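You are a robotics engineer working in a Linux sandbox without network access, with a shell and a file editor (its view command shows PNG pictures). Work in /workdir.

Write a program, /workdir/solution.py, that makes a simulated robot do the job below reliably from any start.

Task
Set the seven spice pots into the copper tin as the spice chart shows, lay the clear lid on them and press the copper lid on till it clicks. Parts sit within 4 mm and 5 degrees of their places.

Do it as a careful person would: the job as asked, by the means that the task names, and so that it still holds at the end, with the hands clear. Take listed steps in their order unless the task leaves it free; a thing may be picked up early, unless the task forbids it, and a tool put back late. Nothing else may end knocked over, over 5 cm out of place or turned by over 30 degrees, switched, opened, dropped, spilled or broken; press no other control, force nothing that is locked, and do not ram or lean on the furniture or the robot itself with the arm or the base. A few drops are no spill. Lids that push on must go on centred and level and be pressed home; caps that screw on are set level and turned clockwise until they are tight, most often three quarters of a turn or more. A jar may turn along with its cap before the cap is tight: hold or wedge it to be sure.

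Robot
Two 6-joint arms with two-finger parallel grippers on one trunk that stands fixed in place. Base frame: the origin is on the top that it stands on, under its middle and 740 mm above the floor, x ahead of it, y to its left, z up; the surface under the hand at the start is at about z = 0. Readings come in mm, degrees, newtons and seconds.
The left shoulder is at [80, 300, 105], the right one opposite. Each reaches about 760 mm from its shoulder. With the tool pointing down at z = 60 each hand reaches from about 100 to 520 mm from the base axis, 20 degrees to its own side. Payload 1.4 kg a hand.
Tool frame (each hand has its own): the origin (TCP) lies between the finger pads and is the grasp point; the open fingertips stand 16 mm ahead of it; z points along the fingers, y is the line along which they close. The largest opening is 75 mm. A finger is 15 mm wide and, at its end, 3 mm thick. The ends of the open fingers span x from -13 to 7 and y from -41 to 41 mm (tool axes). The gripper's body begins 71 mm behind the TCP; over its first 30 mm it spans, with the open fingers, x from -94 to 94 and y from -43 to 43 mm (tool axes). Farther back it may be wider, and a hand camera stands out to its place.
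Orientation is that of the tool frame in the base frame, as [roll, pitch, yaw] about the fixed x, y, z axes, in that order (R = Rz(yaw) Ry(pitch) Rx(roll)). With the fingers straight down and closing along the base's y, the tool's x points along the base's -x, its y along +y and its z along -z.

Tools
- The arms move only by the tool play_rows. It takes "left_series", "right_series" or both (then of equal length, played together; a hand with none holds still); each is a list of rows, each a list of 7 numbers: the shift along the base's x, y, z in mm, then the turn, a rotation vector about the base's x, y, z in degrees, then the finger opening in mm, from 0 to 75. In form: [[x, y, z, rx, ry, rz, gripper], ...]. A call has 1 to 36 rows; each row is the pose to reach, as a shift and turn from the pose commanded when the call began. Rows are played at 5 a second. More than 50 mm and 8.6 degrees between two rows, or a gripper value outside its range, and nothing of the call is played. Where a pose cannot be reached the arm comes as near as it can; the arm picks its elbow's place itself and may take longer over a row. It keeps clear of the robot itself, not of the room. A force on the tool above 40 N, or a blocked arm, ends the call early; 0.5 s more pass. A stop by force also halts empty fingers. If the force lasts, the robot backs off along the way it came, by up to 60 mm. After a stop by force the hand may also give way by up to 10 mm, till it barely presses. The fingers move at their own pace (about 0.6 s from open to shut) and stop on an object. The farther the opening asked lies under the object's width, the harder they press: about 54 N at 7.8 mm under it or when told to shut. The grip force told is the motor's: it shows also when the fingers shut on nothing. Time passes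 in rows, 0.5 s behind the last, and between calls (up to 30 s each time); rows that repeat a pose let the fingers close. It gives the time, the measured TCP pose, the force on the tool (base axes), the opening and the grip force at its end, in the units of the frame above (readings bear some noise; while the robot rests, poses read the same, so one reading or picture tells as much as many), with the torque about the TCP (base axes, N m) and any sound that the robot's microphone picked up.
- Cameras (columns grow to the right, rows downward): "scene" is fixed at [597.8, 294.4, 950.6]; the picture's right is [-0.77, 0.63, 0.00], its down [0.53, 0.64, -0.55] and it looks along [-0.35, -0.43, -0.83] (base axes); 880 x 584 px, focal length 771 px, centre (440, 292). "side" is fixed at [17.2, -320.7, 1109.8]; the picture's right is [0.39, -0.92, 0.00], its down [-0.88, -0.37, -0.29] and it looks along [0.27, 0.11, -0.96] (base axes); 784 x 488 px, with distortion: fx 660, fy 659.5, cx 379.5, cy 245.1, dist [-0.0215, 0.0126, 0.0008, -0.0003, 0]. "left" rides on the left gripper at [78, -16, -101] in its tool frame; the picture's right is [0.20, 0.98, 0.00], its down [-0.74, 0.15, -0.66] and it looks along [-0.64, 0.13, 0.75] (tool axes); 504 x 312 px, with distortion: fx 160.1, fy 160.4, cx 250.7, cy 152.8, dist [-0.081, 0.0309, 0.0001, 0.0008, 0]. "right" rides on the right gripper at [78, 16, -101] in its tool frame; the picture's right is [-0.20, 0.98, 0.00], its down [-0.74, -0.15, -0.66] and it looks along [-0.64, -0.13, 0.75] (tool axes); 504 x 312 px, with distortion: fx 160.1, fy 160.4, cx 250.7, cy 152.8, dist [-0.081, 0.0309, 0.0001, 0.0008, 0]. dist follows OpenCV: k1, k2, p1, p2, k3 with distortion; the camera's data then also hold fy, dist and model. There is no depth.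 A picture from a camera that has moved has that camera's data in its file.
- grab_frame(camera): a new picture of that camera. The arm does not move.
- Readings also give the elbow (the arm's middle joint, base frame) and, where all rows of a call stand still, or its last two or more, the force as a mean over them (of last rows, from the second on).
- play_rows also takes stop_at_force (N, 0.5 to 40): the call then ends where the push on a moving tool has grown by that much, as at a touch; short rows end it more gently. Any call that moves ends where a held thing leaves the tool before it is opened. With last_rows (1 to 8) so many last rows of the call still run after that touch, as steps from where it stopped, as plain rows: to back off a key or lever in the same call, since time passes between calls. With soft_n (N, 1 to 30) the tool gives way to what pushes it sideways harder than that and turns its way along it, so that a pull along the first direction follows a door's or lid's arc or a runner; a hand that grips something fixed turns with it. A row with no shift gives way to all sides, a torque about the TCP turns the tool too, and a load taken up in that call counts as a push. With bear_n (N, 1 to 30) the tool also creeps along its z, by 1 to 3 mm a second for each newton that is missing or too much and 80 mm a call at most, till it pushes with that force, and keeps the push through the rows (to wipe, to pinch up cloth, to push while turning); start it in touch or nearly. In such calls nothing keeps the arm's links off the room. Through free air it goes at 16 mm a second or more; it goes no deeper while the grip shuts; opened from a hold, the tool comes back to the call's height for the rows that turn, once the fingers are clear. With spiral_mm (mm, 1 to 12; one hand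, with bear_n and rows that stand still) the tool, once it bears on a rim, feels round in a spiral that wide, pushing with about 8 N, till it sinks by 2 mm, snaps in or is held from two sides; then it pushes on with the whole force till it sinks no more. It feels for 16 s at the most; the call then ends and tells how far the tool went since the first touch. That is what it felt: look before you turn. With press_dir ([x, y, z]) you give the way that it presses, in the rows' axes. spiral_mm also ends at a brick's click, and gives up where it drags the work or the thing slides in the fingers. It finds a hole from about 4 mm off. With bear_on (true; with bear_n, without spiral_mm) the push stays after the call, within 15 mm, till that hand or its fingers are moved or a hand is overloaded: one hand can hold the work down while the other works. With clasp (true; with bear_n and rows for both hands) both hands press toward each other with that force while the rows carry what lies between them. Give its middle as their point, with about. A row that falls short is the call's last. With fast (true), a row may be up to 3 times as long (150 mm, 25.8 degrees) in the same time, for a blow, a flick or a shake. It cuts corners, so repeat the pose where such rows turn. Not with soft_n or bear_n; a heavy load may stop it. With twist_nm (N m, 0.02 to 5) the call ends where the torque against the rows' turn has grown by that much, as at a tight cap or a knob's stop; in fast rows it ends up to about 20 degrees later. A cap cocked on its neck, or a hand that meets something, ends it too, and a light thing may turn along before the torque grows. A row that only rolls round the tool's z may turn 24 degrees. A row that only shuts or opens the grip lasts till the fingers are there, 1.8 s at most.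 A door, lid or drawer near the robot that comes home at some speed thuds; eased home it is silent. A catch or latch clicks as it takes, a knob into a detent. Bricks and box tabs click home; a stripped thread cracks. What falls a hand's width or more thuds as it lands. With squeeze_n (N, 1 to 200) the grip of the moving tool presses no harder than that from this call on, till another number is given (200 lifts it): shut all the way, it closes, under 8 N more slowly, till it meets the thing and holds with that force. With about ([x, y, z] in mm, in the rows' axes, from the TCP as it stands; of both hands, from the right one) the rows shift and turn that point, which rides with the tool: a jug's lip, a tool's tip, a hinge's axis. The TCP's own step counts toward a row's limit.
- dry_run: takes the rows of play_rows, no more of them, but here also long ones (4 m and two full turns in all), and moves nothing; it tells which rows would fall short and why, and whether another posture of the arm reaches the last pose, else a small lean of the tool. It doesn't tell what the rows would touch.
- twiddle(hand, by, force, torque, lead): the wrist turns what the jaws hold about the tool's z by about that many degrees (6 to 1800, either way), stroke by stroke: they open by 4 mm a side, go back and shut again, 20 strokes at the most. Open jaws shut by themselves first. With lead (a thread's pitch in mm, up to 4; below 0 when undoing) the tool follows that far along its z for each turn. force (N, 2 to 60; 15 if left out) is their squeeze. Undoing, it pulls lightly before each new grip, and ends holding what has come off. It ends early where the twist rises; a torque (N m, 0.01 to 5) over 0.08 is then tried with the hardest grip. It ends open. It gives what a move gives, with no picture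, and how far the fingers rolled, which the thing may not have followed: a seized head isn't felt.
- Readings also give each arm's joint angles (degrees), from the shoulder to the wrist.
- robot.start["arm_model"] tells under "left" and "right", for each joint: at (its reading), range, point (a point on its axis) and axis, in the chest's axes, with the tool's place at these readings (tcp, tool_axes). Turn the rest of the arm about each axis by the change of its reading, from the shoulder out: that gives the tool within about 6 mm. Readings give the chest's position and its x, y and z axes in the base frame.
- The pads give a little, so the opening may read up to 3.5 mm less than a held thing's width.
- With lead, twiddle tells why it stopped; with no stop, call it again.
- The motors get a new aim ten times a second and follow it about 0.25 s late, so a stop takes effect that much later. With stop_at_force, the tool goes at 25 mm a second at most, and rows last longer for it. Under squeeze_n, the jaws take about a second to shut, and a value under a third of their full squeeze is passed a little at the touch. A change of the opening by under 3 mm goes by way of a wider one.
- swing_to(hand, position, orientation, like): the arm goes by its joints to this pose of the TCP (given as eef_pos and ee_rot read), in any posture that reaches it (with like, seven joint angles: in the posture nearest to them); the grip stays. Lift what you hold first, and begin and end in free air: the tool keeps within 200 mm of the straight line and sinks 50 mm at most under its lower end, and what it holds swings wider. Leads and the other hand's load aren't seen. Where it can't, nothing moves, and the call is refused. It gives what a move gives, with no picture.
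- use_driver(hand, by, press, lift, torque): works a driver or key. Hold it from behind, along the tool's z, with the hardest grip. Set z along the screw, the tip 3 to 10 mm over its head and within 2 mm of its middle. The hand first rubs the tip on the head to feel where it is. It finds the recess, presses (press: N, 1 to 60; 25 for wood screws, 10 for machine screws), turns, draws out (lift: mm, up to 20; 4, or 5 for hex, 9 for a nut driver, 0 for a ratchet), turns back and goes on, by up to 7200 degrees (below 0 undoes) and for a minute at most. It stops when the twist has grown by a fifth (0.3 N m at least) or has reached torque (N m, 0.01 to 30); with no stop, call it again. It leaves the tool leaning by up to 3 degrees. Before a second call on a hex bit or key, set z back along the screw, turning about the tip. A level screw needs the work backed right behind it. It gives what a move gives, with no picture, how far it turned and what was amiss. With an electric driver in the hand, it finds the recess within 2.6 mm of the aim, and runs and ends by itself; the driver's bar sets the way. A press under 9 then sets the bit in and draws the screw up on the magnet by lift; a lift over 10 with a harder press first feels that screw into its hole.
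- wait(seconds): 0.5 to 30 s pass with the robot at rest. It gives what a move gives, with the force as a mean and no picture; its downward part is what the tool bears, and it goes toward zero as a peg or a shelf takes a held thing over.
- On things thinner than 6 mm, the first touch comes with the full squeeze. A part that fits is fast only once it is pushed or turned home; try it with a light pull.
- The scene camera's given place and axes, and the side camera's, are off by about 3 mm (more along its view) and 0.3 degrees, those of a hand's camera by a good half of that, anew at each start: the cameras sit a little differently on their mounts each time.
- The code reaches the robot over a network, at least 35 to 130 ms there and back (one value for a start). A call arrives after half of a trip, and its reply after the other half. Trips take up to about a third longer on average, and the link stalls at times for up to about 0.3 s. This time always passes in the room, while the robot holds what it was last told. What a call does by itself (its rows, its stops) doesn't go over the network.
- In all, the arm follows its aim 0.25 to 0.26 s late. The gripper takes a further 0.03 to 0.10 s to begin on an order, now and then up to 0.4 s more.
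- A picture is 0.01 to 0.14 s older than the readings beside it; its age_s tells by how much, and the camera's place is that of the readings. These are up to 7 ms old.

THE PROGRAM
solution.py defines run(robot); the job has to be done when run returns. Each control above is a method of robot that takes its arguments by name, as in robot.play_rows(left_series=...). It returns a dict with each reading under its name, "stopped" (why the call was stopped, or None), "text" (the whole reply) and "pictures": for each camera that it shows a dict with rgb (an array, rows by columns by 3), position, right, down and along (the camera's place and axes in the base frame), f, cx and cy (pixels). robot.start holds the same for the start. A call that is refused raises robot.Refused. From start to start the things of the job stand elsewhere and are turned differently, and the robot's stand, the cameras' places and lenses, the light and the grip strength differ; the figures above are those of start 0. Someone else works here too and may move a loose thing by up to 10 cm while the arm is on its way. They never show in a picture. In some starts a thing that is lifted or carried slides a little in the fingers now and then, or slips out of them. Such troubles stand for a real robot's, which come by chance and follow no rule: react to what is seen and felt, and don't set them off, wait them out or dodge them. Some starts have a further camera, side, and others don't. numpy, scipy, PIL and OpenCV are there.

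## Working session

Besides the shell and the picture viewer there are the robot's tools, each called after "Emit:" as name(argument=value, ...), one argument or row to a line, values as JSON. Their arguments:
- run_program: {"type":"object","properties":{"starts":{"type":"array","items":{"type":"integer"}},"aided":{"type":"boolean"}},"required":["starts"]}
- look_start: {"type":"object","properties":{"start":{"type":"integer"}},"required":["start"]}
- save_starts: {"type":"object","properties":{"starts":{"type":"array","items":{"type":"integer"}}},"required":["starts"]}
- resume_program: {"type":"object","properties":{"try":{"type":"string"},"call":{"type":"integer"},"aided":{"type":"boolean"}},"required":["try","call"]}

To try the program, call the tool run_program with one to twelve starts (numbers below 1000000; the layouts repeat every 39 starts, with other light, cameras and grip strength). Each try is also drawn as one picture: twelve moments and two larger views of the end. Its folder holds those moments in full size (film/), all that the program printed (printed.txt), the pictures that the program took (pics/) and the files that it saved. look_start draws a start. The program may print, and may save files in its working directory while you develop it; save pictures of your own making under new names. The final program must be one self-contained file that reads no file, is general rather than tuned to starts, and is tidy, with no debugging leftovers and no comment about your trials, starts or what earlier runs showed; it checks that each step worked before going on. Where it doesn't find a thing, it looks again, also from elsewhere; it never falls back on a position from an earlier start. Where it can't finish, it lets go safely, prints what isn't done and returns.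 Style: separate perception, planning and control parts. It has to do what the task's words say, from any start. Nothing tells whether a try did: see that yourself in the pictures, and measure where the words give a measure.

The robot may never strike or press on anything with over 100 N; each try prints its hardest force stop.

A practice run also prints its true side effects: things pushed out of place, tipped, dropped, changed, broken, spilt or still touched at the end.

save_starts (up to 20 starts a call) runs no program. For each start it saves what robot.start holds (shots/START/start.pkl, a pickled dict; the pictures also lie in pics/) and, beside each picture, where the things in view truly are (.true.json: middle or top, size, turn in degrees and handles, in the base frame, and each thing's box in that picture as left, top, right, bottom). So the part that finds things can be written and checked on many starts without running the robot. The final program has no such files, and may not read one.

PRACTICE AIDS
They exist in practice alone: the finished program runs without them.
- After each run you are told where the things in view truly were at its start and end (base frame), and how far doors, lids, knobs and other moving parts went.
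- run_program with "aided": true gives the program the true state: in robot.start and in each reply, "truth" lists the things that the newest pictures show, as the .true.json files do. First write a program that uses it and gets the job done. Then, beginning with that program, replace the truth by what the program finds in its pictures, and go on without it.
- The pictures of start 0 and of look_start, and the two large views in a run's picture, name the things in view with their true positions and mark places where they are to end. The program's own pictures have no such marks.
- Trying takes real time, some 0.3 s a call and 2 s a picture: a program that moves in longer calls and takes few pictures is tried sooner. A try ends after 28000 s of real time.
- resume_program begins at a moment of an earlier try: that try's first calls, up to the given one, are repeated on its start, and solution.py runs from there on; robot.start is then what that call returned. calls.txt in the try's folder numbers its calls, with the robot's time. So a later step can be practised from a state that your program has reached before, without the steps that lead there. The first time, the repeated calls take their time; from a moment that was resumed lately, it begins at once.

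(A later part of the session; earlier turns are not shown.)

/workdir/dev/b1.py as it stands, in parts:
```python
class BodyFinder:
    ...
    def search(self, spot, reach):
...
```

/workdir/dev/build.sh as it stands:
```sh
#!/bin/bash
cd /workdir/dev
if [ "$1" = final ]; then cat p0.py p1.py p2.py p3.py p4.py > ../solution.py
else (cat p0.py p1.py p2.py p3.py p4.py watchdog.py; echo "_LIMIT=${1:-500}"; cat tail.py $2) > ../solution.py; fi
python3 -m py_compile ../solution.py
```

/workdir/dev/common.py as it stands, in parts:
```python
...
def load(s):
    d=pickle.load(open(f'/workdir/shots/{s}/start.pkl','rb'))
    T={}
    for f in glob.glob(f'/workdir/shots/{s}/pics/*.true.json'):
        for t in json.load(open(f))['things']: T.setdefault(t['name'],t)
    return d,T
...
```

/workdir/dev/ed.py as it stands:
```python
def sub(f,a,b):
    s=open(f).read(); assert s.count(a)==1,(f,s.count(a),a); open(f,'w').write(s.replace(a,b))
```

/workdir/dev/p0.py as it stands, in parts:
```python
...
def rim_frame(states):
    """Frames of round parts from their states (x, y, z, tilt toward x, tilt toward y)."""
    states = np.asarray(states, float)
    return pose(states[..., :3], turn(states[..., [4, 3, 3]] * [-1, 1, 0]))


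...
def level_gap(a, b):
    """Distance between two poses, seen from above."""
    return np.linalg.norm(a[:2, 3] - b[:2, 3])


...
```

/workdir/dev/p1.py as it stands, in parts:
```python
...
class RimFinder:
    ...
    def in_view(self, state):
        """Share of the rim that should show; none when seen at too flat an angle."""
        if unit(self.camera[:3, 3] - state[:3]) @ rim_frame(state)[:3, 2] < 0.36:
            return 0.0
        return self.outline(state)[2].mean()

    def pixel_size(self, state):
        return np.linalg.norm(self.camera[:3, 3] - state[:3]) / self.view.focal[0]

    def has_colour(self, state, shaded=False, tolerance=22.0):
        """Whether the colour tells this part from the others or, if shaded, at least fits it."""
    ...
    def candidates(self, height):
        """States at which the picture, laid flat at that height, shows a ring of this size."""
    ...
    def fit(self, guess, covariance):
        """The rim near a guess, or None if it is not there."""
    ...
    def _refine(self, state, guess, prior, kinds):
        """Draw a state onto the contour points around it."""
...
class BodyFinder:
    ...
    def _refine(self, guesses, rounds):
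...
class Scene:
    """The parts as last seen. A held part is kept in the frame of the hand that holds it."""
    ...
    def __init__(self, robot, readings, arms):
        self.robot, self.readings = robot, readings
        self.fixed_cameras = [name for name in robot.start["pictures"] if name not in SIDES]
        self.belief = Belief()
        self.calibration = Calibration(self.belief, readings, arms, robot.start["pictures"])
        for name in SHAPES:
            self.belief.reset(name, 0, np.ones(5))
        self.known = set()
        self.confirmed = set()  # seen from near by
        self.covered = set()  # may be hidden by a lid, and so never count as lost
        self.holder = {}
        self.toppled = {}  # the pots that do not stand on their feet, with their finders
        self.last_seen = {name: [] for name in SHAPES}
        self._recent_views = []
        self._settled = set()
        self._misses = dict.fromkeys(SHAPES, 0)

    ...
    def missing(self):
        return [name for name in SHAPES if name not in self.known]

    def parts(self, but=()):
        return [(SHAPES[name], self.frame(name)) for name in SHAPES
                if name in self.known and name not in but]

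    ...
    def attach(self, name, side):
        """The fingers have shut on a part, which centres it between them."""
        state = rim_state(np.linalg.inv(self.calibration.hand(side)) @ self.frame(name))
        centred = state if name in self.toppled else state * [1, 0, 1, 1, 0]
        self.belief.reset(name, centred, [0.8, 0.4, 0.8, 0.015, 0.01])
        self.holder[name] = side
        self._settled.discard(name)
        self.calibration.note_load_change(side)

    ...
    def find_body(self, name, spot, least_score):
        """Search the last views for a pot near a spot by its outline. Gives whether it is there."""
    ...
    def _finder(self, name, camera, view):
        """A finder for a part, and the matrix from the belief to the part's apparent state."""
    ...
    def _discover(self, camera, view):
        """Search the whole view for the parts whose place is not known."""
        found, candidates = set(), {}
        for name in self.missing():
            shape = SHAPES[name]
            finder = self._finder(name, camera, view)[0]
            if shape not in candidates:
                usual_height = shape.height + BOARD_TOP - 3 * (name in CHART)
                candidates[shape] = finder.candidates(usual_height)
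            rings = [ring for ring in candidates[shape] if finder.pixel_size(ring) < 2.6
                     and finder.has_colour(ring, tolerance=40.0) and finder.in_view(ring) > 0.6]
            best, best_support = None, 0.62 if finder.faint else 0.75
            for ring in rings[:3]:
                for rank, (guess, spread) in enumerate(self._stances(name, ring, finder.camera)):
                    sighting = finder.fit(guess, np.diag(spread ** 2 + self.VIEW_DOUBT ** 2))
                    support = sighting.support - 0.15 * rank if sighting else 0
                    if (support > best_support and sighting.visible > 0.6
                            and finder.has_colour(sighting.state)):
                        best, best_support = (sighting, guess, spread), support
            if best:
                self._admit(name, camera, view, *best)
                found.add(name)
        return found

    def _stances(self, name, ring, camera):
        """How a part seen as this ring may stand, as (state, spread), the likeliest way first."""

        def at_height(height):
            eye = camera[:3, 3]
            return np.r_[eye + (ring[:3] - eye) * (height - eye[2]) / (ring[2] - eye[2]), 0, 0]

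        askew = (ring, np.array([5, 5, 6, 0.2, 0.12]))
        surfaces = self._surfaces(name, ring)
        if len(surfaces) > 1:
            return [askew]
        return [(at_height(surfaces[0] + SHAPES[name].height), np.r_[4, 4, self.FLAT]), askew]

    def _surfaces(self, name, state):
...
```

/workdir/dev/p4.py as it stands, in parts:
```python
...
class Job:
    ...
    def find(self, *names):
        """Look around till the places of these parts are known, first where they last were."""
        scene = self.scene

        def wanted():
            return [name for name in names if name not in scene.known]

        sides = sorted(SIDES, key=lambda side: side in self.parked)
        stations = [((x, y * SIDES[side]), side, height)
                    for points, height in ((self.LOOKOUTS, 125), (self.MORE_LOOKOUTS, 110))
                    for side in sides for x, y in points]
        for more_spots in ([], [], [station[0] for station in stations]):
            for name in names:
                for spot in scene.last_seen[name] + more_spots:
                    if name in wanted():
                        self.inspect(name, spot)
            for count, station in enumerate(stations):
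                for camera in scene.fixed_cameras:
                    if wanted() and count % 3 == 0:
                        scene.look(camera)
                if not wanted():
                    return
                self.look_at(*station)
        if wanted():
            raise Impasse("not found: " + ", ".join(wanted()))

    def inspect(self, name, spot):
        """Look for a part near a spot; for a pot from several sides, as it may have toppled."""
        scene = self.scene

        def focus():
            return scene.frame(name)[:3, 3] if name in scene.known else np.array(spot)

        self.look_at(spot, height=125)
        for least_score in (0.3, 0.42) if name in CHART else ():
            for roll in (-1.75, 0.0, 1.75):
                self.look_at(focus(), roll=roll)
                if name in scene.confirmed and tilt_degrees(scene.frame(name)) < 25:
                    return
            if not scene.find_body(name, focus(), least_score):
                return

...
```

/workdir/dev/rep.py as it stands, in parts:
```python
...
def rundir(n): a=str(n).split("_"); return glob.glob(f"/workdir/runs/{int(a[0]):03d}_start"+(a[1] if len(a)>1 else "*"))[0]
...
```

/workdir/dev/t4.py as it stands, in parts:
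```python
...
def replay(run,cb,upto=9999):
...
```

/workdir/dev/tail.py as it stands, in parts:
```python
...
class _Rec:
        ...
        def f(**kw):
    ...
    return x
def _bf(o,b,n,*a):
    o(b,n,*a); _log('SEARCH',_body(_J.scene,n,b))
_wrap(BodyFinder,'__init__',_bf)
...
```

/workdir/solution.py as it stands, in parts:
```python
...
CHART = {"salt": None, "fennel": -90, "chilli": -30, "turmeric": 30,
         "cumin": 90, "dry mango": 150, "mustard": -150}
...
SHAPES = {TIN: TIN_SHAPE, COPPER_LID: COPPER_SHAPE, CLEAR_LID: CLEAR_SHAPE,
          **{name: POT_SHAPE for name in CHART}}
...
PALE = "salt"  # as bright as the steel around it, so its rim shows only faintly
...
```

Emit:
run_program(
  starts=[12,20,38,6,18,30],
  aided=true,
)

```text
start 12: the program ran to its end; ended at 259 s after 200 calls; force stops 0; side effects: none; picture: runs/035_start12/film.png
truly, at the start (base frame, mm): copper spice tin middle [290.0, 0.0, 33.0], turned -90.0 degrees; salt pot middle [433.0, 25.0, 28.0], turned 6.0 degrees; turmeric pot middle [341.0, 148.0, 28.0], turned 88.0 degrees; chilli pot middle [452.0, -239.0, 28.0], turned -3.0 degrees; fennel pot middle [445.0, 161.0, 28.0], turned 92.0 degrees; mustard pot middle [116.0, -78.0, 18.0], turned -64.0 degrees; dry mango pot middle [211.0, 146.0, 28.0], turned 162.0 degrees; cumin pot middle [372.0, -150.0, 28.0], turned -90.0 degrees; clear inner lid middle [319.0, 374.0, 19.0], turned 149.0 degrees; copper window lid middle [233.0, -315.0, 32.0], turned 180.0 degrees; saffron napkin middle [596.0, 391.0, 18.0], its own corners [[677.0, 476.0, 1.0], [582.0, 444.0, 1.0], [526.0, 393.0, 1.0], [648.0, 309.0, 2.0]], 30% lying open; red checked tea towel middle [409.0, -545.0, 27.0], its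 own corners [[535.0, -581.0, 5.0], [433.0, -544.0, 1.0], [270.0, -505.0, 3.0], [407.0, -472.0, 1.0]], 18% lying open; teak board middle [330.0, 0.0, 5.0], turned -90.0 degrees; spice chart middle [610.0, 0.0, 133.0], turned -90.0 degrees
truly, at the end (base frame, mm): copper spice tin middle [290.0, 0.0, 33.0], turned -90.0 degrees; salt pot middle [292.0, 0.0, 32.0], turned 18.0 degrees; turmeric pot middle [341.0, 29.0, 32.0], turned 80.0 degrees; chilli pot middle [340.0, -30.0, 32.0], turned 63.0 degrees; fennel pot middle [291.0, -58.0, 32.0], turned 92.0 degrees; mustard pot middle [116.0, -78.0, 18.0], turned -64.0 degrees; dry mango pot middle [211.0, 146.0, 28.0], turned 162.0 degrees; cumin pot middle [247.0, 41.0, 41.0], turned -143.0 degrees; clear inner lid middle [319.0, 374.0, 19.0], turned 149.0 degrees; copper window lid middle [233.0, -315.0, 32.0], turned 180.0 degrees; red checked tea towel middle [409.0, -545.0, 27.0], its own corners [[535.0, -581.0, 5.0], [433.0, -544.0, 1.0], [270.0, -505.0, 3.0], [407.0, -472.0, 1.0]], 18% lying open; saffron napkin middle [596.0, 391.0, 18.0], its own corners [[677.0, 476.0, 1.0], [582.0, 444.0, 1.0], [526.0, 393.0, 1.0], [648.0, 309.0, 2.0]], 30% lying open; teak board middle [330.0, 0.0, 5.0], turned -90.0 degrees
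turmeric: it slipped out of the fingers
, line 1011, in find_body
    body = BodyFinder(name, self.parts(but=[name]), self._recent_views, spot,
                      earlier=self.toppled.get(name))
  File "solution.py", line 2133, in <lambda>
    o=getattr(cls,n); setattr(cls,n,lambda s,*a,**k:fn(o,s,*a,**k))
                                                    ~~^^^^^^^^^^^^
TypeError: _bf() got an unexpected keyword argument 'earlier'

real 283 cpu 20

start 20: the program ran to its end; ended at 120 s after 98 calls; force stops 0; side effects: none; picture: runs/035_start20/film.png
truly, at the start (base frame, mm): copper spice tin middle [274.0, -88.0, 33.0], turned -91.0 degrees; salt pot middle [416.0, -119.0, 28.0], turned -73.0 degrees; turmeric pot middle [112.0, -91.0, 18.0], turned 82.0 degrees; chilli pot middle [445.0, -208.0, 28.0], turned 76.0 degrees; fennel pot middle [377.0, 76.0, 28.0], turned -175.0 degrees; mustard pot middle [112.0, 47.0, 18.0], turned 123.0 degrees; dry mango pot middle [314.0, -272.0, 28.0], turned -106.0 degrees; cumin pot middle [195.0, -367.0, 28.0], turned -43.0 degrees; clear inner lid middle [308.0, 287.0, 19.0], turned 159.0 degrees; copper window lid middle [391.0, -425.0, 32.0], turned -89.0 degrees; saffron napkin middle [595.0, 292.0, 18.0], its own corners [[679.0, 376.0, 1.0], [582.0, 344.0, 1.0], [517.0, 292.0, 1.0], [646.0, 208.0, 3.0]], 29% lying open; teak board middle [314.0, -88.0, 5.0], turned -91.0 degrees; spice chart middle [611.0, -64.0, 133.0], turned -93.0 degrees; red checked tea towel middle [409.0, -645.0, 27.0], its own corners [[535.0, -681.0, 5.0], [433.0, -644.0, 1.0], [270.0, -605.0, 3.0], [407.0, -572.0, 1.0]], 18% lying open
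truly, at the end (base frame, mm): copper spice tin middle [274.0, -88.0, 33.0], turned -91.0 degrees; salt pot middle [276.0, -88.0, 32.0], turned -55.0 degrees; turmeric pot middle [112.0, -91.0, 18.0], turned 82.0 degrees; chilli pot middle [231.0, -81.0, 41.0], turned 84.0 degrees; fennel pot middle [275.0, -146.0, 32.0], turned -140.0 degrees; mustard pot middle [112.0, 47.0, 18.0], turned 123.0 degrees; dry mango pot middle [314.0, -272.0, 28.0], turned -106.0 degrees; cumin pot middle [195.0, -367.0, 28.0], turned -43.0 degrees; clear inner lid middle [308.0, 287.0, 19.0], turned 159.0 degrees; copper window lid middle [391.0, -425.0, 32.0], turned -89.0 degrees; red checked tea towel middle [409.0, -645.0, 27.0], its own corners [[535.0, -681.0, 5.0], [433.0, -644.0, 1.0], [270.0, -605.0, 3.0], [407.0, -572.0, 1.0]], 18% lying open; saffron napkin middle [595.0, 292.0, 18.0], its own corners [[679.0, 376.0, 1.0], [582.0, 344.0, 1.0], [517.0, 292.0, 1.0], [646.0, 208.0, 3.0]], 29% lying open; teak board middle [314.0, -88.0, 5.0], turned -91.0 degrees
, line 1011, in find_body
    body = BodyFinder(name, self.parts(but=[name]), self._recent_views, spot,
                      earlier=self.toppled.get(name))
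  File "solution.py", line 2133, in <lambda>
    o=getattr(cls,n); setattr(cls,n,lambda s,*a,**k:fn(o,s,*a,**k))
                                                    ~~^^^^^^^^^^^^
TypeError: _bf() got an unexpected keyword argument 'earlier'

real 153 cpu 10

start 38: the program ran to its end; ended at 52 s after 31 calls; force stops 0; side effects: none; picture: runs/035_start38/film.png
truly, at the start (base frame, mm): copper spice tin middle [290.0, 100.0, 33.0], turned -90.0 degrees; salt pot middle [465.0, -26.0, 28.0], turned -104.0 degrees; turmeric pot middle [132.0, 67.0, 18.0], turned 41.0 degrees; chilli pot middle [448.0, 122.0, 28.0], turned 54.0 degrees; fennel pot middle [123.0, 195.0, 18.0], turned 175.0 degrees; mustard pot middle [285.0, -55.0, 28.0], turned 74.0 degrees; dry mango pot middle [399.0, 251.0, 28.0], turned -56.0 degrees; cumin pot middle [146.0, -135.0, 24.0], turned -128.0 degrees; clear inner lid middle [235.0, 430.0, 19.0], turned 69.0 degrees; copper window lid middle [310.0, -205.0, 32.0], turned -90.0 degrees; red checked tea towel middle [409.0, -445.0, 27.0], its own corners [[535.0, -481.0, 5.0], [433.0, -444.0, 1.0], [270.0, -405.0, 3.0], [407.0, -372.0, 1.0]], 18% lying open; teak board middle [330.0, 100.0, 5.0], turned -90.0 degrees; saffron napkin middle [596.0, 491.0, 18.0], its own corners [[677.0, 576.0, 1.0], [582.0, 544.0, 1.0], [526.0, 493.0, 1.0], [648.0, 409.0, 2.0]], 30% lying open; spice chart middle [624.0, 96.0, 133.0], turned -90.0 degrees
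truly, at the end (base frame, mm): copper spice tin middle [290.0, 100.0, 33.0], turned -90.0 degrees; salt pot middle [465.0, -26.0, 28.0], turned -104.0 degrees; turmeric pot middle [132.0, 67.0, 18.0], turned 41.0 degrees; chilli pot middle [448.0, 122.0, 28.0], turned 54.0 degrees; fennel pot middle [123.0, 195.0, 18.0], turned 175.0 degrees; mustard pot middle [285.0, -55.0, 28.0], turned 74.0 degrees; dry mango pot middle [399.0, 251.0, 28.0], turned -56.0 degrees; cumin pot middle [146.0, -135.0, 24.0], turned -128.0 degrees; clear inner lid middle [235.0, 430.0, 19.0], turned 69.0 degrees; copper window lid middle [310.0, -205.0, 32.0], turned -90.0 degrees; red checked tea towel middle [409.0, -445.0, 27.0], its own corners [[535.0, -481.0, 5.0], [433.0, -444.0, 1.0], [270.0, -405.0, 3.0], [407.0, -372.0, 1.0]], 18% lying open; teak board middle [330.0, 100.0, 5.0], turned -90.0 degrees; saffron napkin middle [596.0, 491.0, 18.0], its own corners [[677.0, 576.0, 1.0], [582.0, 544.0, 1.0], [526.0, 493.0, 1.0], [648.0, 409.0, 2.0]], 30% lying open
, line 1011, in find_body
    body = BodyFinder(name, self.parts(but=[name]), self._recent_views, spot,
                      earlier=self.toppled.get(name))
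  File "solution.py", line 2133, in <lambda>
    o=getattr(cls,n); setattr(cls,n,lambda s,*a,**k:fn(o,s,*a,**k))
                                                    ~~^^^^^^^^^^^^
TypeError: _bf() got an unexpected keyword argument 'earlier'

real 54 cpu 8

start 6: the program ran to its end; ended at 198 s after 160 calls; force stops 0; side effects: none; picture: runs/035_start6/film.png
truly, at the start (base frame, mm): copper spice tin middle [290.0, -200.0, 33.0], turned -90.0 degrees; salt pot middle [428.0, -184.0, 28.0], turned -178.0 degrees; turmeric pot middle [164.0, 0.0, 28.0], turned 67.0 degrees; chilli pot middle [474.0, -353.0, 28.0], turned -90.0 degrees; fennel pot middle [116.0, -157.0, 18.0], turned 7.0 degrees; mustard pot middle [150.0, -391.0, 25.0], turned 122.0 degrees; dry mango pot middle [275.0, -40.0, 28.0], turned 2.0 degrees; cumin pot middle [372.0, -350.0, 28.0], turned -90.0 degrees; clear inner lid middle [310.0, 100.0, 19.0], turned -90.0 degrees; copper window lid middle [382.0, -511.0, 32.0], turned 78.0 degrees; teak board middle [330.0, -200.0, 5.0], turned -90.0 degrees; spice chart middle [610.0, -200.0, 133.0], turned -90.0 degrees; saffron napkin middle [596.0, 191.0, 18.0], its own corners [[677.0, 276.0, 1.0], [582.0, 244.0, 1.0], [526.0, 193.0, 1.0], [648.0, 109.0, 2.0]], 30% lying open
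truly, at the end (base frame, mm): copper spice tin middle [290.0, -200.0, 33.0], turned -90.0 degrees; salt pot middle [292.0, -200.0, 32.0], turned -178.0 degrees; turmeric pot middle [341.0, -171.0, 32.0], turned 127.0 degrees; chilli pot middle [341.0, -229.0, 32.0], turned -96.0 degrees; fennel pot middle [290.0, -257.0, 32.0], turned -95.0 degrees; mustard pot middle [150.0, -391.0, 25.0], turned 122.0 degrees; dry mango pot middle [275.0, -40.0, 28.0], turned 2.0 degrees; cumin pot middle [295.0, -437.0, 40.0], turned -110.0 degrees; clear inner lid middle [310.0, 100.0, 19.0], turned -90.0 degrees; copper window lid middle [382.0, -511.0, 32.0], turned 78.0 degrees; teak board middle [330.0, -200.0, 5.0], turned -90.0 degrees; saffron napkin middle [596.0, 191.0, 18.0], its own corners [[677.0, 276.0, 1.0], [582.0, 244.0, 1.0], [526.0, 193.0, 1.0], [648.0, 109.0, 2.0]], 30% lying open; red checked tea towel middle [409.0, -745.0, 27.0], its own corners [[535.0, -781.0, 5.0], [433.0, -744.0, 1.0], [270.0, -705.0, 3.0], [407.0, -672.0, 1.0]], 18% lying open; spice chart middle [610.0, -200.0, 133.0], turned -90.0 degrees
, line 1011, in find_body
    body = BodyFinder(name, self.parts(but=[name]), self._recent_views, spot,
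                      earlier=self.toppled.get(name))
  File "solution.py", line 2133, in <lambda>
    o=getattr(cls,n); setattr(cls,n,lambda s,*a,**k:fn(o,s,*a,**k))
                                                    ~~^^^^^^^^^^^^
TypeError: _bf() got an unexpected keyword argument 'earlier'

real 241 cpu 18

start 18: the program ran to its end; ended at 74 s after 50 calls; force stops 0; side effects: none; picture: runs/035_start18/film.png
truly, at the start (base frame, mm): copper spice tin middle [290.0, 0.0, 33.0], turned -90.0 degrees; salt pot middle [133.0, -136.0, 18.0], turned 90.0 degrees; turmeric pot middle [121.0, 48.0, 18.0], turned -6.0 degrees; chilli pot middle [395.0, -148.0, 28.0], turned -84.0 degrees; fennel pot middle [152.0, 152.0, 26.0], turned -135.0 degrees; mustard pot middle [254.0, 136.0, 28.0], turned 92.0 degrees; dry mango pot middle [440.0, 141.0, 28.0], turned 27.0 degrees; cumin pot middle [459.0, 52.0, 28.0], turned 100.0 degrees; clear inner lid middle [250.0, 337.0, 19.0], turned -67.0 degrees; copper window lid middle [234.0, -322.0, 32.0], turned 97.0 degrees; saffron napkin middle [596.0, 391.0, 18.0], its own corners [[677.0, 476.0, 1.0], [582.0, 444.0, 1.0], [526.0, 393.0, 1.0], [648.0, 309.0, 2.0]], 30% lying open; red checked tea towel middle [409.0, -545.0, 27.0], its own corners [[535.0, -581.0, 5.0], [433.0, -544.0, 1.0], [270.0, -505.0, 3.0], [407.0, -472.0, 1.0]], 18% lying open; teak board middle [330.0, 0.0, 5.0], turned -90.0 degrees; spice chart middle [622.0, -3.0, 133.0], turned -90.0 degrees
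truly, at the end (base frame, mm): copper spice tin middle [290.0, 0.0, 33.0], turned -90.0 degrees; salt pot middle [295.0, -196.0, 37.0], turned 141.0 degrees; turmeric pot middle [121.0, 48.0, 18.0], turned -6.0 degrees; chilli pot middle [395.0, -148.0, 28.0], turned -84.0 degrees; fennel pot middle [152.0, 152.0, 26.0], turned -135.0 degrees; mustard pot middle [254.0, 136.0, 28.0], turned 92.0 degrees; dry mango pot middle [440.0, 141.0, 28.0], turned 27.0 degrees; cumin pot middle [459.0, 52.0, 28.0], turned 100.0 degrees; clear inner lid middle [250.0, 337.0, 19.0], turned -67.0 degrees; copper window lid middle [234.0, -322.0, 32.0], turned 97.0 degrees; red checked tea towel middle [409.0, -545.0, 27.0], its own corners [[535.0, -581.0, 5.0], [433.0, -544.0, 1.0], [270.0, -505.0, 3.0], [407.0, -472.0, 1.0]], 18% lying open; teak board middle [330.0, 0.0, 5.0], turned -90.0 degrees; saffron napkin middle [596.0, 391.0, 18.0], its own corners [[677.0, 476.0, 1.0], [582.0, 444.0, 1.0], [526.0, 393.0, 1.0], [648.0, 309.0, 2.0]], 30% lying open
, line 1011, in find_body
    body = BodyFinder(name, self.parts(but=[name]), self._recent_views, spot,
                      earlier=self.toppled.get(name))
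  File "solution.py", line 2133, in <lambda>
    o=getattr(cls,n); setattr(cls,n,lambda s,*a,**k:fn(o,s,*a,**k))
                                                    ~~^^^^^^^^^^^^
TypeError: _bf() got an unexpected keyword argument 'earlier'

real 82 cpu 8

start 30: the program ran to its end; ended at 183 s after 139 calls; force stops 0; side effects: none; picture: runs/035_start30/film.png
truly, at the start (base frame, mm): copper spice tin middle [290.0, 0.0, 33.0], turned -90.0 degrees; salt pot middle [340.0, -152.0, 28.0], turned 145.0 degrees; turmeric pot middle [369.0, 173.0, 28.0], turned -168.0 degrees; chilli pot middle [427.0, -31.0, 28.0], turned -179.0 degrees; fennel pot middle [131.0, 12.0, 18.0], turned 125.0 degrees; mustard pot middle [120.0, -116.0, 18.0], turned -150.0 degrees; dry mango pot middle [446.0, 57.0, 28.0], turned -141.0 degrees; cumin pot middle [164.0, -225.0, 28.0], turned -166.0 degrees; clear inner lid middle [286.0, 346.0, 19.0], turned 101.0 degrees; copper window lid middle [352.0, -316.0, 32.0], turned -92.0 degrees; saffron napkin middle [596.0, 391.0, 18.0], its own corners [[677.0, 476.0, 1.0], [582.0, 444.0, 1.0], [526.0, 393.0, 1.0], [648.0, 309.0, 2.0]], 30% lying open; red checked tea towel middle [409.0, -545.0, 27.0], its own corners [[535.0, -581.0, 5.0], [433.0, -544.0, 1.0], [270.0, -505.0, 3.0], [407.0, -472.0, 1.0]], 18% lying open; spice chart middle [616.0, -83.0, 133.0], turned -89.0 degrees; teak board middle [330.0, 0.0, 5.0], turned -90.0 degrees
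truly, at the end (base frame, mm): copper spice tin middle [290.0, 0.0, 33.0], turned -90.0 degrees; salt pot middle [291.0, 0.0, 32.0], turned -167.0 degrees; turmeric pot middle [230.0, -17.0, 41.0], turned 111.0 degrees; chilli pot middle [341.0, -29.0, 32.0], turned -162.0 degrees; fennel pot middle [291.0, -59.0, 32.0], turned 47.0 degrees; mustard pot middle [120.0, -116.0, 18.0], turned -150.0 degrees; dry mango pot middle [446.0, 57.0, 28.0], turned -141.0 degrees; cumin pot middle [164.0, -225.0, 28.0], turned -166.0 degrees; clear inner lid middle [286.0, 346.0, 19.0], turned 101.0 degrees; copper window lid middle [352.0, -316.0, 32.0], turned -92.0 degrees; red checked tea towel middle [409.0, -545.0, 27.0], its own corners [[535.0, -581.0, 5.0], [433.0, -544.0, 1.0], [270.0, -505.0, 3.0], [407.0, -472.0, 1.0]], 18% lying open; saffron napkin middle [596.0, 391.0, 18.0], its own corners [[677.0, 476.0, 1.0], [582.0, 444.0, 1.0], [526.0, 393.0, 1.0], [648.0, 309.0, 2.0]], 30% lying open; teak board middle [330.0, 0.0, 5.0], turned -90.0 degrees
chilli: it is no longer under the hand
, line 1011, in find_body
    body = BodyFinder(name, self.parts(but=[name]), self._recent_views, spot,
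                      earlier=self.toppled.get(name))
  File "solution.py", line 2133, in <lambda>
    o=getattr(cls,n); setattr(cls,n,lambda s,*a,**k:fn(o,s,*a,**k))
                                                    ~~^^^^^^^^^^^^
TypeError: _bf() got an unexpected keyword argument 'earlier'

real 216 cpu 15
```

```bash
cd /workdir/dev && python3 - <<'E'
from ed import sub
sub('tail.py','''def _bf(o,b,n,*a):
    o(b,n,*a);''','''def _bf(o,b,n,*a,**k):
    o(b,n,*a,**k);''')
E
grep look ../runs/035_start38/log.txt | cut -c1-420; echo; grep look ../runs/031_start38/log.txt | head -14| cut -c1-420
```

```text
  0 look scene chi,cum,dry,fen,mus,tin,tur NEW chilli [453.3 125.8  46.   -0.    0. ] NEW turmeric [133.5  65.5  40.8  -0.6  -2.2] NEW mustard [289.5 -52.2  46.    0.    0. ] NEW cumin [ 144.4 -132.9   41.3  -16.6    1.2] NEW dry mango [403.9 255.6  46.    0.    0. ] NEW tin [293.7 102.7  56.   -0.   -0. ] NEW fennel [125.  194.1  40.3   0.5  -1. ] 
  0 look side chi,cum,dry,fen,mus,tin,tur 
  3 look right chi,fen,mus,sal,tur NEW salt [153.2 140.6  42.8  -1.6   0.8] 
  5 look right mus,tin,tur 
  7 look right dry,tin 
  9 look right  
  12 look left chi,cum,dry,tin,tur 
  14 look left chi,mus,tin,tur 
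  16 look left chi 
  18 look left dry 
  20 look left chi,dry,fen,mus,tin,tur LOST {'salt'} 
  22 look left cop,cum,mus NEW copper lid [ 314.2 -202.    36.5    0.     0. ] 
  24 look left chi,dry,fen,mus,tin,tur 
  26 look left fen,mus,tin,tur 
  28 look left dry,fen,mus,tin,tur 
  30 look left cum,fen,mus,tin,tur 

  0 look scene chi,cum,dry,fen,mus,sal,tin,tur NEW dry mango [403.8 255.6  46.    0.    0. ] NEW salt [468.2 -22.9  46.   -0.   -0. ] NEW turmeric [133.3  65.4  40.9  -0.5  -2.2] NEW chilli [453.1 125.7  46.   -0.    0. ] NEW mustard [289.4 -52.2  46.    0.    0. ] NEW fennel [124.9 194.1  40.3   0.5  -1. ] NEW cumin [ 144.3 -132.8   41.3  -16.6    1.3] NEW tin [293.6 102.7  56.   -0.   -0. ] 
  0 look side chi,cum,dry,fen,mus,tin,tur 
  3 look right chi,fen,mus,tur 
  5 look right mus,tin,tur 
  7 look right dry,sal,tin 
  9 look right  
  12 look left chi,cum,dry,tin,tur 
  14 look left chi,mus,tin,tur 
  16 look left chi 
  18 look left dry 
  20 look left dry,fen,tin,tur 
  22 look left cop,cum,mus NEW copper lid [ 314.4 -202.3   36.5    0.     0. ] 
  23 look scene chi,fen,sal,tur 
  24 look side chi,cop,fen,tur 
```

```bash
cd /workdir/dev && cat > t34.py <<'E'
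from t4 import *
import re
out=[]
for run in sys.argv[2:]:
    m=re.search(r'PLAN salt \[(.*?)\]',open(rundir(run)+'/log.txt').read()); true=np.array(m.group(1).split(),float)[:2] if m else np.array([465,-26.])
    od=Scene._discover
    def disc(s,camera,view):
        name='salt'; f=s._finder(name,camera,view)[0]
        rings=[r for r in f.candidates(43) if f.pixel_size(r)<2.6 and f.has_colour(r,tolerance=40.) and f.in_view(r)>0.6]
        for ring in rings[:3]:
            for rank,(g,sp) in enumerate(s._stances(name,ring,f.camera)):
                si=f.fit(g,np.diag(sp**2+s.VIEW_DOUBT**2))
                if si and si.visible>0.6 and f.has_colour(si.state):
                    pr=np.linalg.inv(np.diag(sp**2+s.VIEW_DOUBT**2))
                    ks=[(lambda r:round(r.support,2) if r else 0)(f._refine(si.state,g,pr,np.full_like(f.kinds,k))) for k in (0,2,1)]
                    gap=min([level_gap(rim_frame(si.state),fr)-sh.radius-27.8 for sh,fr in s.parts([name])],default=99)
                    out.append((run,camera,np.linalg.norm(si.state[:2]-true)<25,rank,si.support,si.state,ks,gap))
        return od(s,camera,view)
    Scene._discover=disc; replay(run,lambda *a:0,19); Scene._discover=od
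pickle.dump(out,open(sys.argv[1],'wb'))
E
(OMP_NUM_THREADS=1 timeout 400 python3 t34.py /tmp/d1.pkl 35_38 35_12 35_20 35_6 35_18 35_30 $(for s in 40 43 46 49 52 55 58 61 64 67; do echo 30_$s; done) 34_23 &  OMP_NUM_THREADS=1 timeout 400 python3 t34.py /tmp/d2.pkl $(for s in 80 83 86 89 92 95 98 101 104 107 110 113; do echo 32_$s; done) 34_3 34_9 34_15 34_27 34_36; wait)
python3 - <<'E'
import pickle,numpy as np
np.set_printoptions(precision=1,suppress=True)
o=pickle.load(open('/tmp/d1.pkl','rb'))+pickle.load(open('/tmp/d2.pkl','rb'))
for cams in (('scene',),('side',),('left','right')):
    a=[x[4] for x in o if x[1] in cams and x[2] and x[3]==0]; print(cams,len(a),np.percentile(a,[0,5,10,25,50]).round(2).tolist())
for x in o:
    if not x[2] and x[4]-0.15*x[3]>0.56: print(x[0],x[1],x[3],round(x[4],2),x[5]*[1,1,1,57,57],[float(k) for k in x[6]],round(x[7]))
E
```

```text
('scene',) 29 [0.56, 0.59, 0.64, 0.79, 0.9]
('side',) 23 [0.65, 0.73, 0.77, 0.84, 0.88]
('left', 'right') 75 [0.58, 0.67, 0.71, 0.79, 0.88]
35_38 right 0 0.67 [154.  138.8  43.9  -1.7   1. ] [0.57, 0.66, 0.0] 6
35_12 left 0 0.63 [537.6 161.1  45.2  -0.    0. ] [0.0, 0.63, 0.63] 43
35_12 scene 0 0.6 [513.1 130.7  45.6   0.   -0. ] [0.6, 0.0, 0.0] 26
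35_20 side 0 0.6 [566.1 104.   46.1   0.   -0. ] [0.0, 0.0, 0.0] 130
35_20 right 0 0.62 [567.2  88.3  46.   -0.   -0. ] [0.0, 0.0, 0.62] 127
35_6 left 0 0.68 [482.9  32.   46.1   0.    0. ] [0.0, 0.57, 0.0] 66
35_18 left 0 0.6 [557.8 146.2  45.5  -0.1   0. ] [0.0, 0.6, 0.0] 61
35_30 left 0 0.56 [552.   73.1  46.6   0.1  -0. ] [0.0, 0.56, 0.0] 47
35_30 left 0 0.56 [525.8  77.7  46.    0.    0. ] [0.0, 0.0, 0.0] 23
30_40 left 0 0.6 [547.9 182.5  46.3  -0.   -0. ] [0.0, 0.0, 0.0] 197
30_43 scene 0 0.56 [ 403.1 -591.2   46.1   -0.    -0. ] [0.0, 0.0, 0.0] 99
30_43 side 0 1.0 [ 142.9 -243.3   42.6   -0.7    0.4] [1.0, 0.77, 0.0] -55
30_43 right 1 0.91 [471.   -3.7  43.1  27.8   0.9] [0.91, 0.89, 0.56] -2
30_43 right 0 0.6 [511.2 -25.7  46.1   0.1   0. ] [0.0, 0.6, 0.0] 29
30_46 scene 0 0.58 [ 237.1 -212.7   46.7   -0.     0.1] [0.58, 0.56, 0.0] 99
30_49 right 0 0.57 [557.7  99.6  46.4   0.    0. ] [0.0, 0.0, 0.57] 75
30_49 left 0 0.59 [531.1 104.7  45.9   0.   -0. ] [0.0, 0.0, 0.0] 54
30_58 scene 0 0.75 [117.4 -68.2  43.5   2.4   0.9] [0.6, 0.67, 0.0] 99
30_58 left 1 0.96 [464.7  60.7  33.7  29.1  -0. ] [0.94, 0.0, 0.0] 36
30_67 scene 0 0.58 [431.6   7.8  46.    0.    0. ] [0.0, 0.0, 0.58] 99
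34_23 scene 0 0.56 [510.4  40.2  46.   -0.    0. ] [0.0, 0.56, 0.0] 99
34_23 scene 0 0.56 [ 319.2 -134.8   45.7    0.     0. ] [0.56, 0.0, 0.0] 99
34_23 left 0 0.65 [557.2 -15.3  46.3  -0.   -0. ] [0.0, 0.58, 0.67] 106
32_80 left 0 0.56 [146.6 -51.7  44.2   4.9  -1.5] [0.0, 0.0, 0.0] 7
32_83 side 0 0.58 [339.9 489.3  46.   -0.    0. ] [0.0, 0.58, 0.0] 107
32_86 right 0 0.58 [ 397.1 -406.3   46.8   -0.     0. ] [0.58, 0.0, 0.0] 318
32_86 right 0 0.56 [514.7 -19.2  46.2   0.    0. ] [0.0, 0.0, 0.0] -4
32_89 right 0 0.56 [472.4 -38.3  46.6   0.1   0. ] [0.0, 0.56, 0.0] -6
32_89 right 1 1.0 [ 478.7 -155.5   34.7   28.8    0.9] [1.0, 0.77, 0.0] 5
32_89 right 0 0.58 [551.5  12.6  46.1   0.1   0. ] [0.0, 0.0, 0.58] 25
32_92 scene 0 0.6 [154.4 444.6  43.2   3.2   0. ] [0.0, 0.6, 0.0] 99
32_92 left 0 0.56 [549.5 183.1  45.5  -0.1   0.1] [0.0, 0.0, 0.0] 85
32_95 left 0 0.56 [491.8 145.3  46.3   0.1  -0. ] [0.0, 0.0, 0.0] 80
32_101 left 0 0.56 [558.3 -13.8  45.4  -0.1   0. ] [0.0, 0.58, 0.56] 107
32_104 scene 0 0.65 [527.5 135.9  46.   -0.   -0. ] [0.6, 0.58, 0.0] 99
32_104 left 0 0.58 [515.2 177.8  45.8  -0.    0.1] [0.61, 0.0, 0.0] 34
32_104 left 0 0.57 [522.6 164.   45.9   0.    0. ] [0.0, 0.0, 0.0] 33
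32_107 left 0 0.67 [544.8 172.9  45.9  -0.    0. ] [0.0, 0.67, 0.58] 49
32_110 scene 0 0.58 [523.5 108.   45.8   0.1   0. ] [0.0, 0.6, 0.0] 99
34_3 scene 0 0.56 [ 123.6 -130.8   44.1    0.1   -0.8] [0.56, 0.0, 0.0] 99
34_3 side 0 0.58 [  99.6 -339.6   43.3    4.    -0.1] [0.0, 0.6, 0.0] -20
34_3 right 0 0.62 [489.5 -55.1  45.   -0.   -0. ] [0.62, 0.65, 0.0] 51
34_3 left 0 0.59 [484.7  78.9  45.7  -0.1   0. ] [0.0, 0.59, 0.0] 147
34_3 left 0 0.69 [510.8  77.3  45.9  -0.    0. ] [0.67, 0.0, 0.0] 7
34_15 scene 0 0.67 [542.7 134.   45.9  -0.   -0. ] [0.69, 0.0, 0.0] 99
34_15 right 0 0.58 [ 447.2 -573.    45.7   -0.    -0. ] [0.58, 0.0, 0.0] 177
34_27 scene 0 0.62 [ 202.1 -266.9   46.2    0.     0.1] [0.6, 0.58, 0.0] 99
34_36 side 0 0.56 [539.  132.1  45.7  -0.   -0. ] [0.58, 0.0, 0.0] 75
```

```bash
cd /workdir/dev && python3 - <<'E'
from ed import sub
sub('p1.py','''        self.holder = {}
''','''        self.handled = set()  # lifted at some time
        self.holder = {}
''')
sub('p1.py','''        self.holder[name] = side
''','''        self.holder[name] = side
        self.handled.add(name)
''')
sub('p1.py','''            best, best_support = None, 0.62 if finder.faint else 0.75
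''','''            best, best_support = None, 0.75
            if finder.faint:
                best_support = 0.62 if name in self.handled else 0.7
''')
sub('p1.py','''        return [(at_height(surfaces[0] + SHAPES[name].height), np.r_[4, 4, self.FLAT]), askew]
''','''        flat = (at_height(surfaces[0] + SHAPES[name].height), np.r_[4, 4, self.FLAT])
        # A drawing on the leaning chart could pass for the pale pot standing askew.
        return [flat] if name == PALE and name not in self.handled else [flat, askew]
''')
sub('p4.py','''        for more_spots in ([], [], [station[0] for station in stations]):
            for name in names:
                for spot in scene.last_seen[name] + more_spots:
                    if name in wanted():
                        self.inspect(name, spot)
''','''        everywhere = [station[0] for station in stations]
        for may_lie, more_spots in ((scene.handled, []), (CHART, []), (CHART, everywhere)):
            for name in names:
                for spot in scene.last_seen[name] + more_spots:
                    if name in wanted():
                        self.inspect(name, spot, name in may_lie)
''')
sub('p4.py','''    def inspect(self, name, spot):
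        """Look for a part near a spot; for a pot from several sides, as it may have toppled."""
''','''    def inspect(self, name, spot, may_lie):
        """Look for a part near a spot; for a pot from several sides, and also for a toppled one."""
''')
sub('p4.py','''            if not scene.find_body(name, focus(), least_score):
''','''            if not (may_lie and scene.find_body(name, focus(), least_score)):
''')
E
awk 'length>100' p?.py; ./build.sh 1100 e10.py; python3 -m pyflakes ../solution.py 2>/dev/null | head; OMP_NUM_THREADS=1 timeout 200 python3 - <<'E'
from t4 import *
for r in ('35_38','30_58','32_104'):
    sc=replay(r,lambda *a:0,19); print(r,sc.missing(),sc.belief['salt'])
E
```

```text
35_38 ['copper lid', 'clear lid'] [471.6 -22.3  46.   -0.   -0. ]
30_58 [] [ 136.9 -161.8   42.    -0.2    0. ]
32_104 [] [120.4 -38.8  36.3  -0.    0. ]
```

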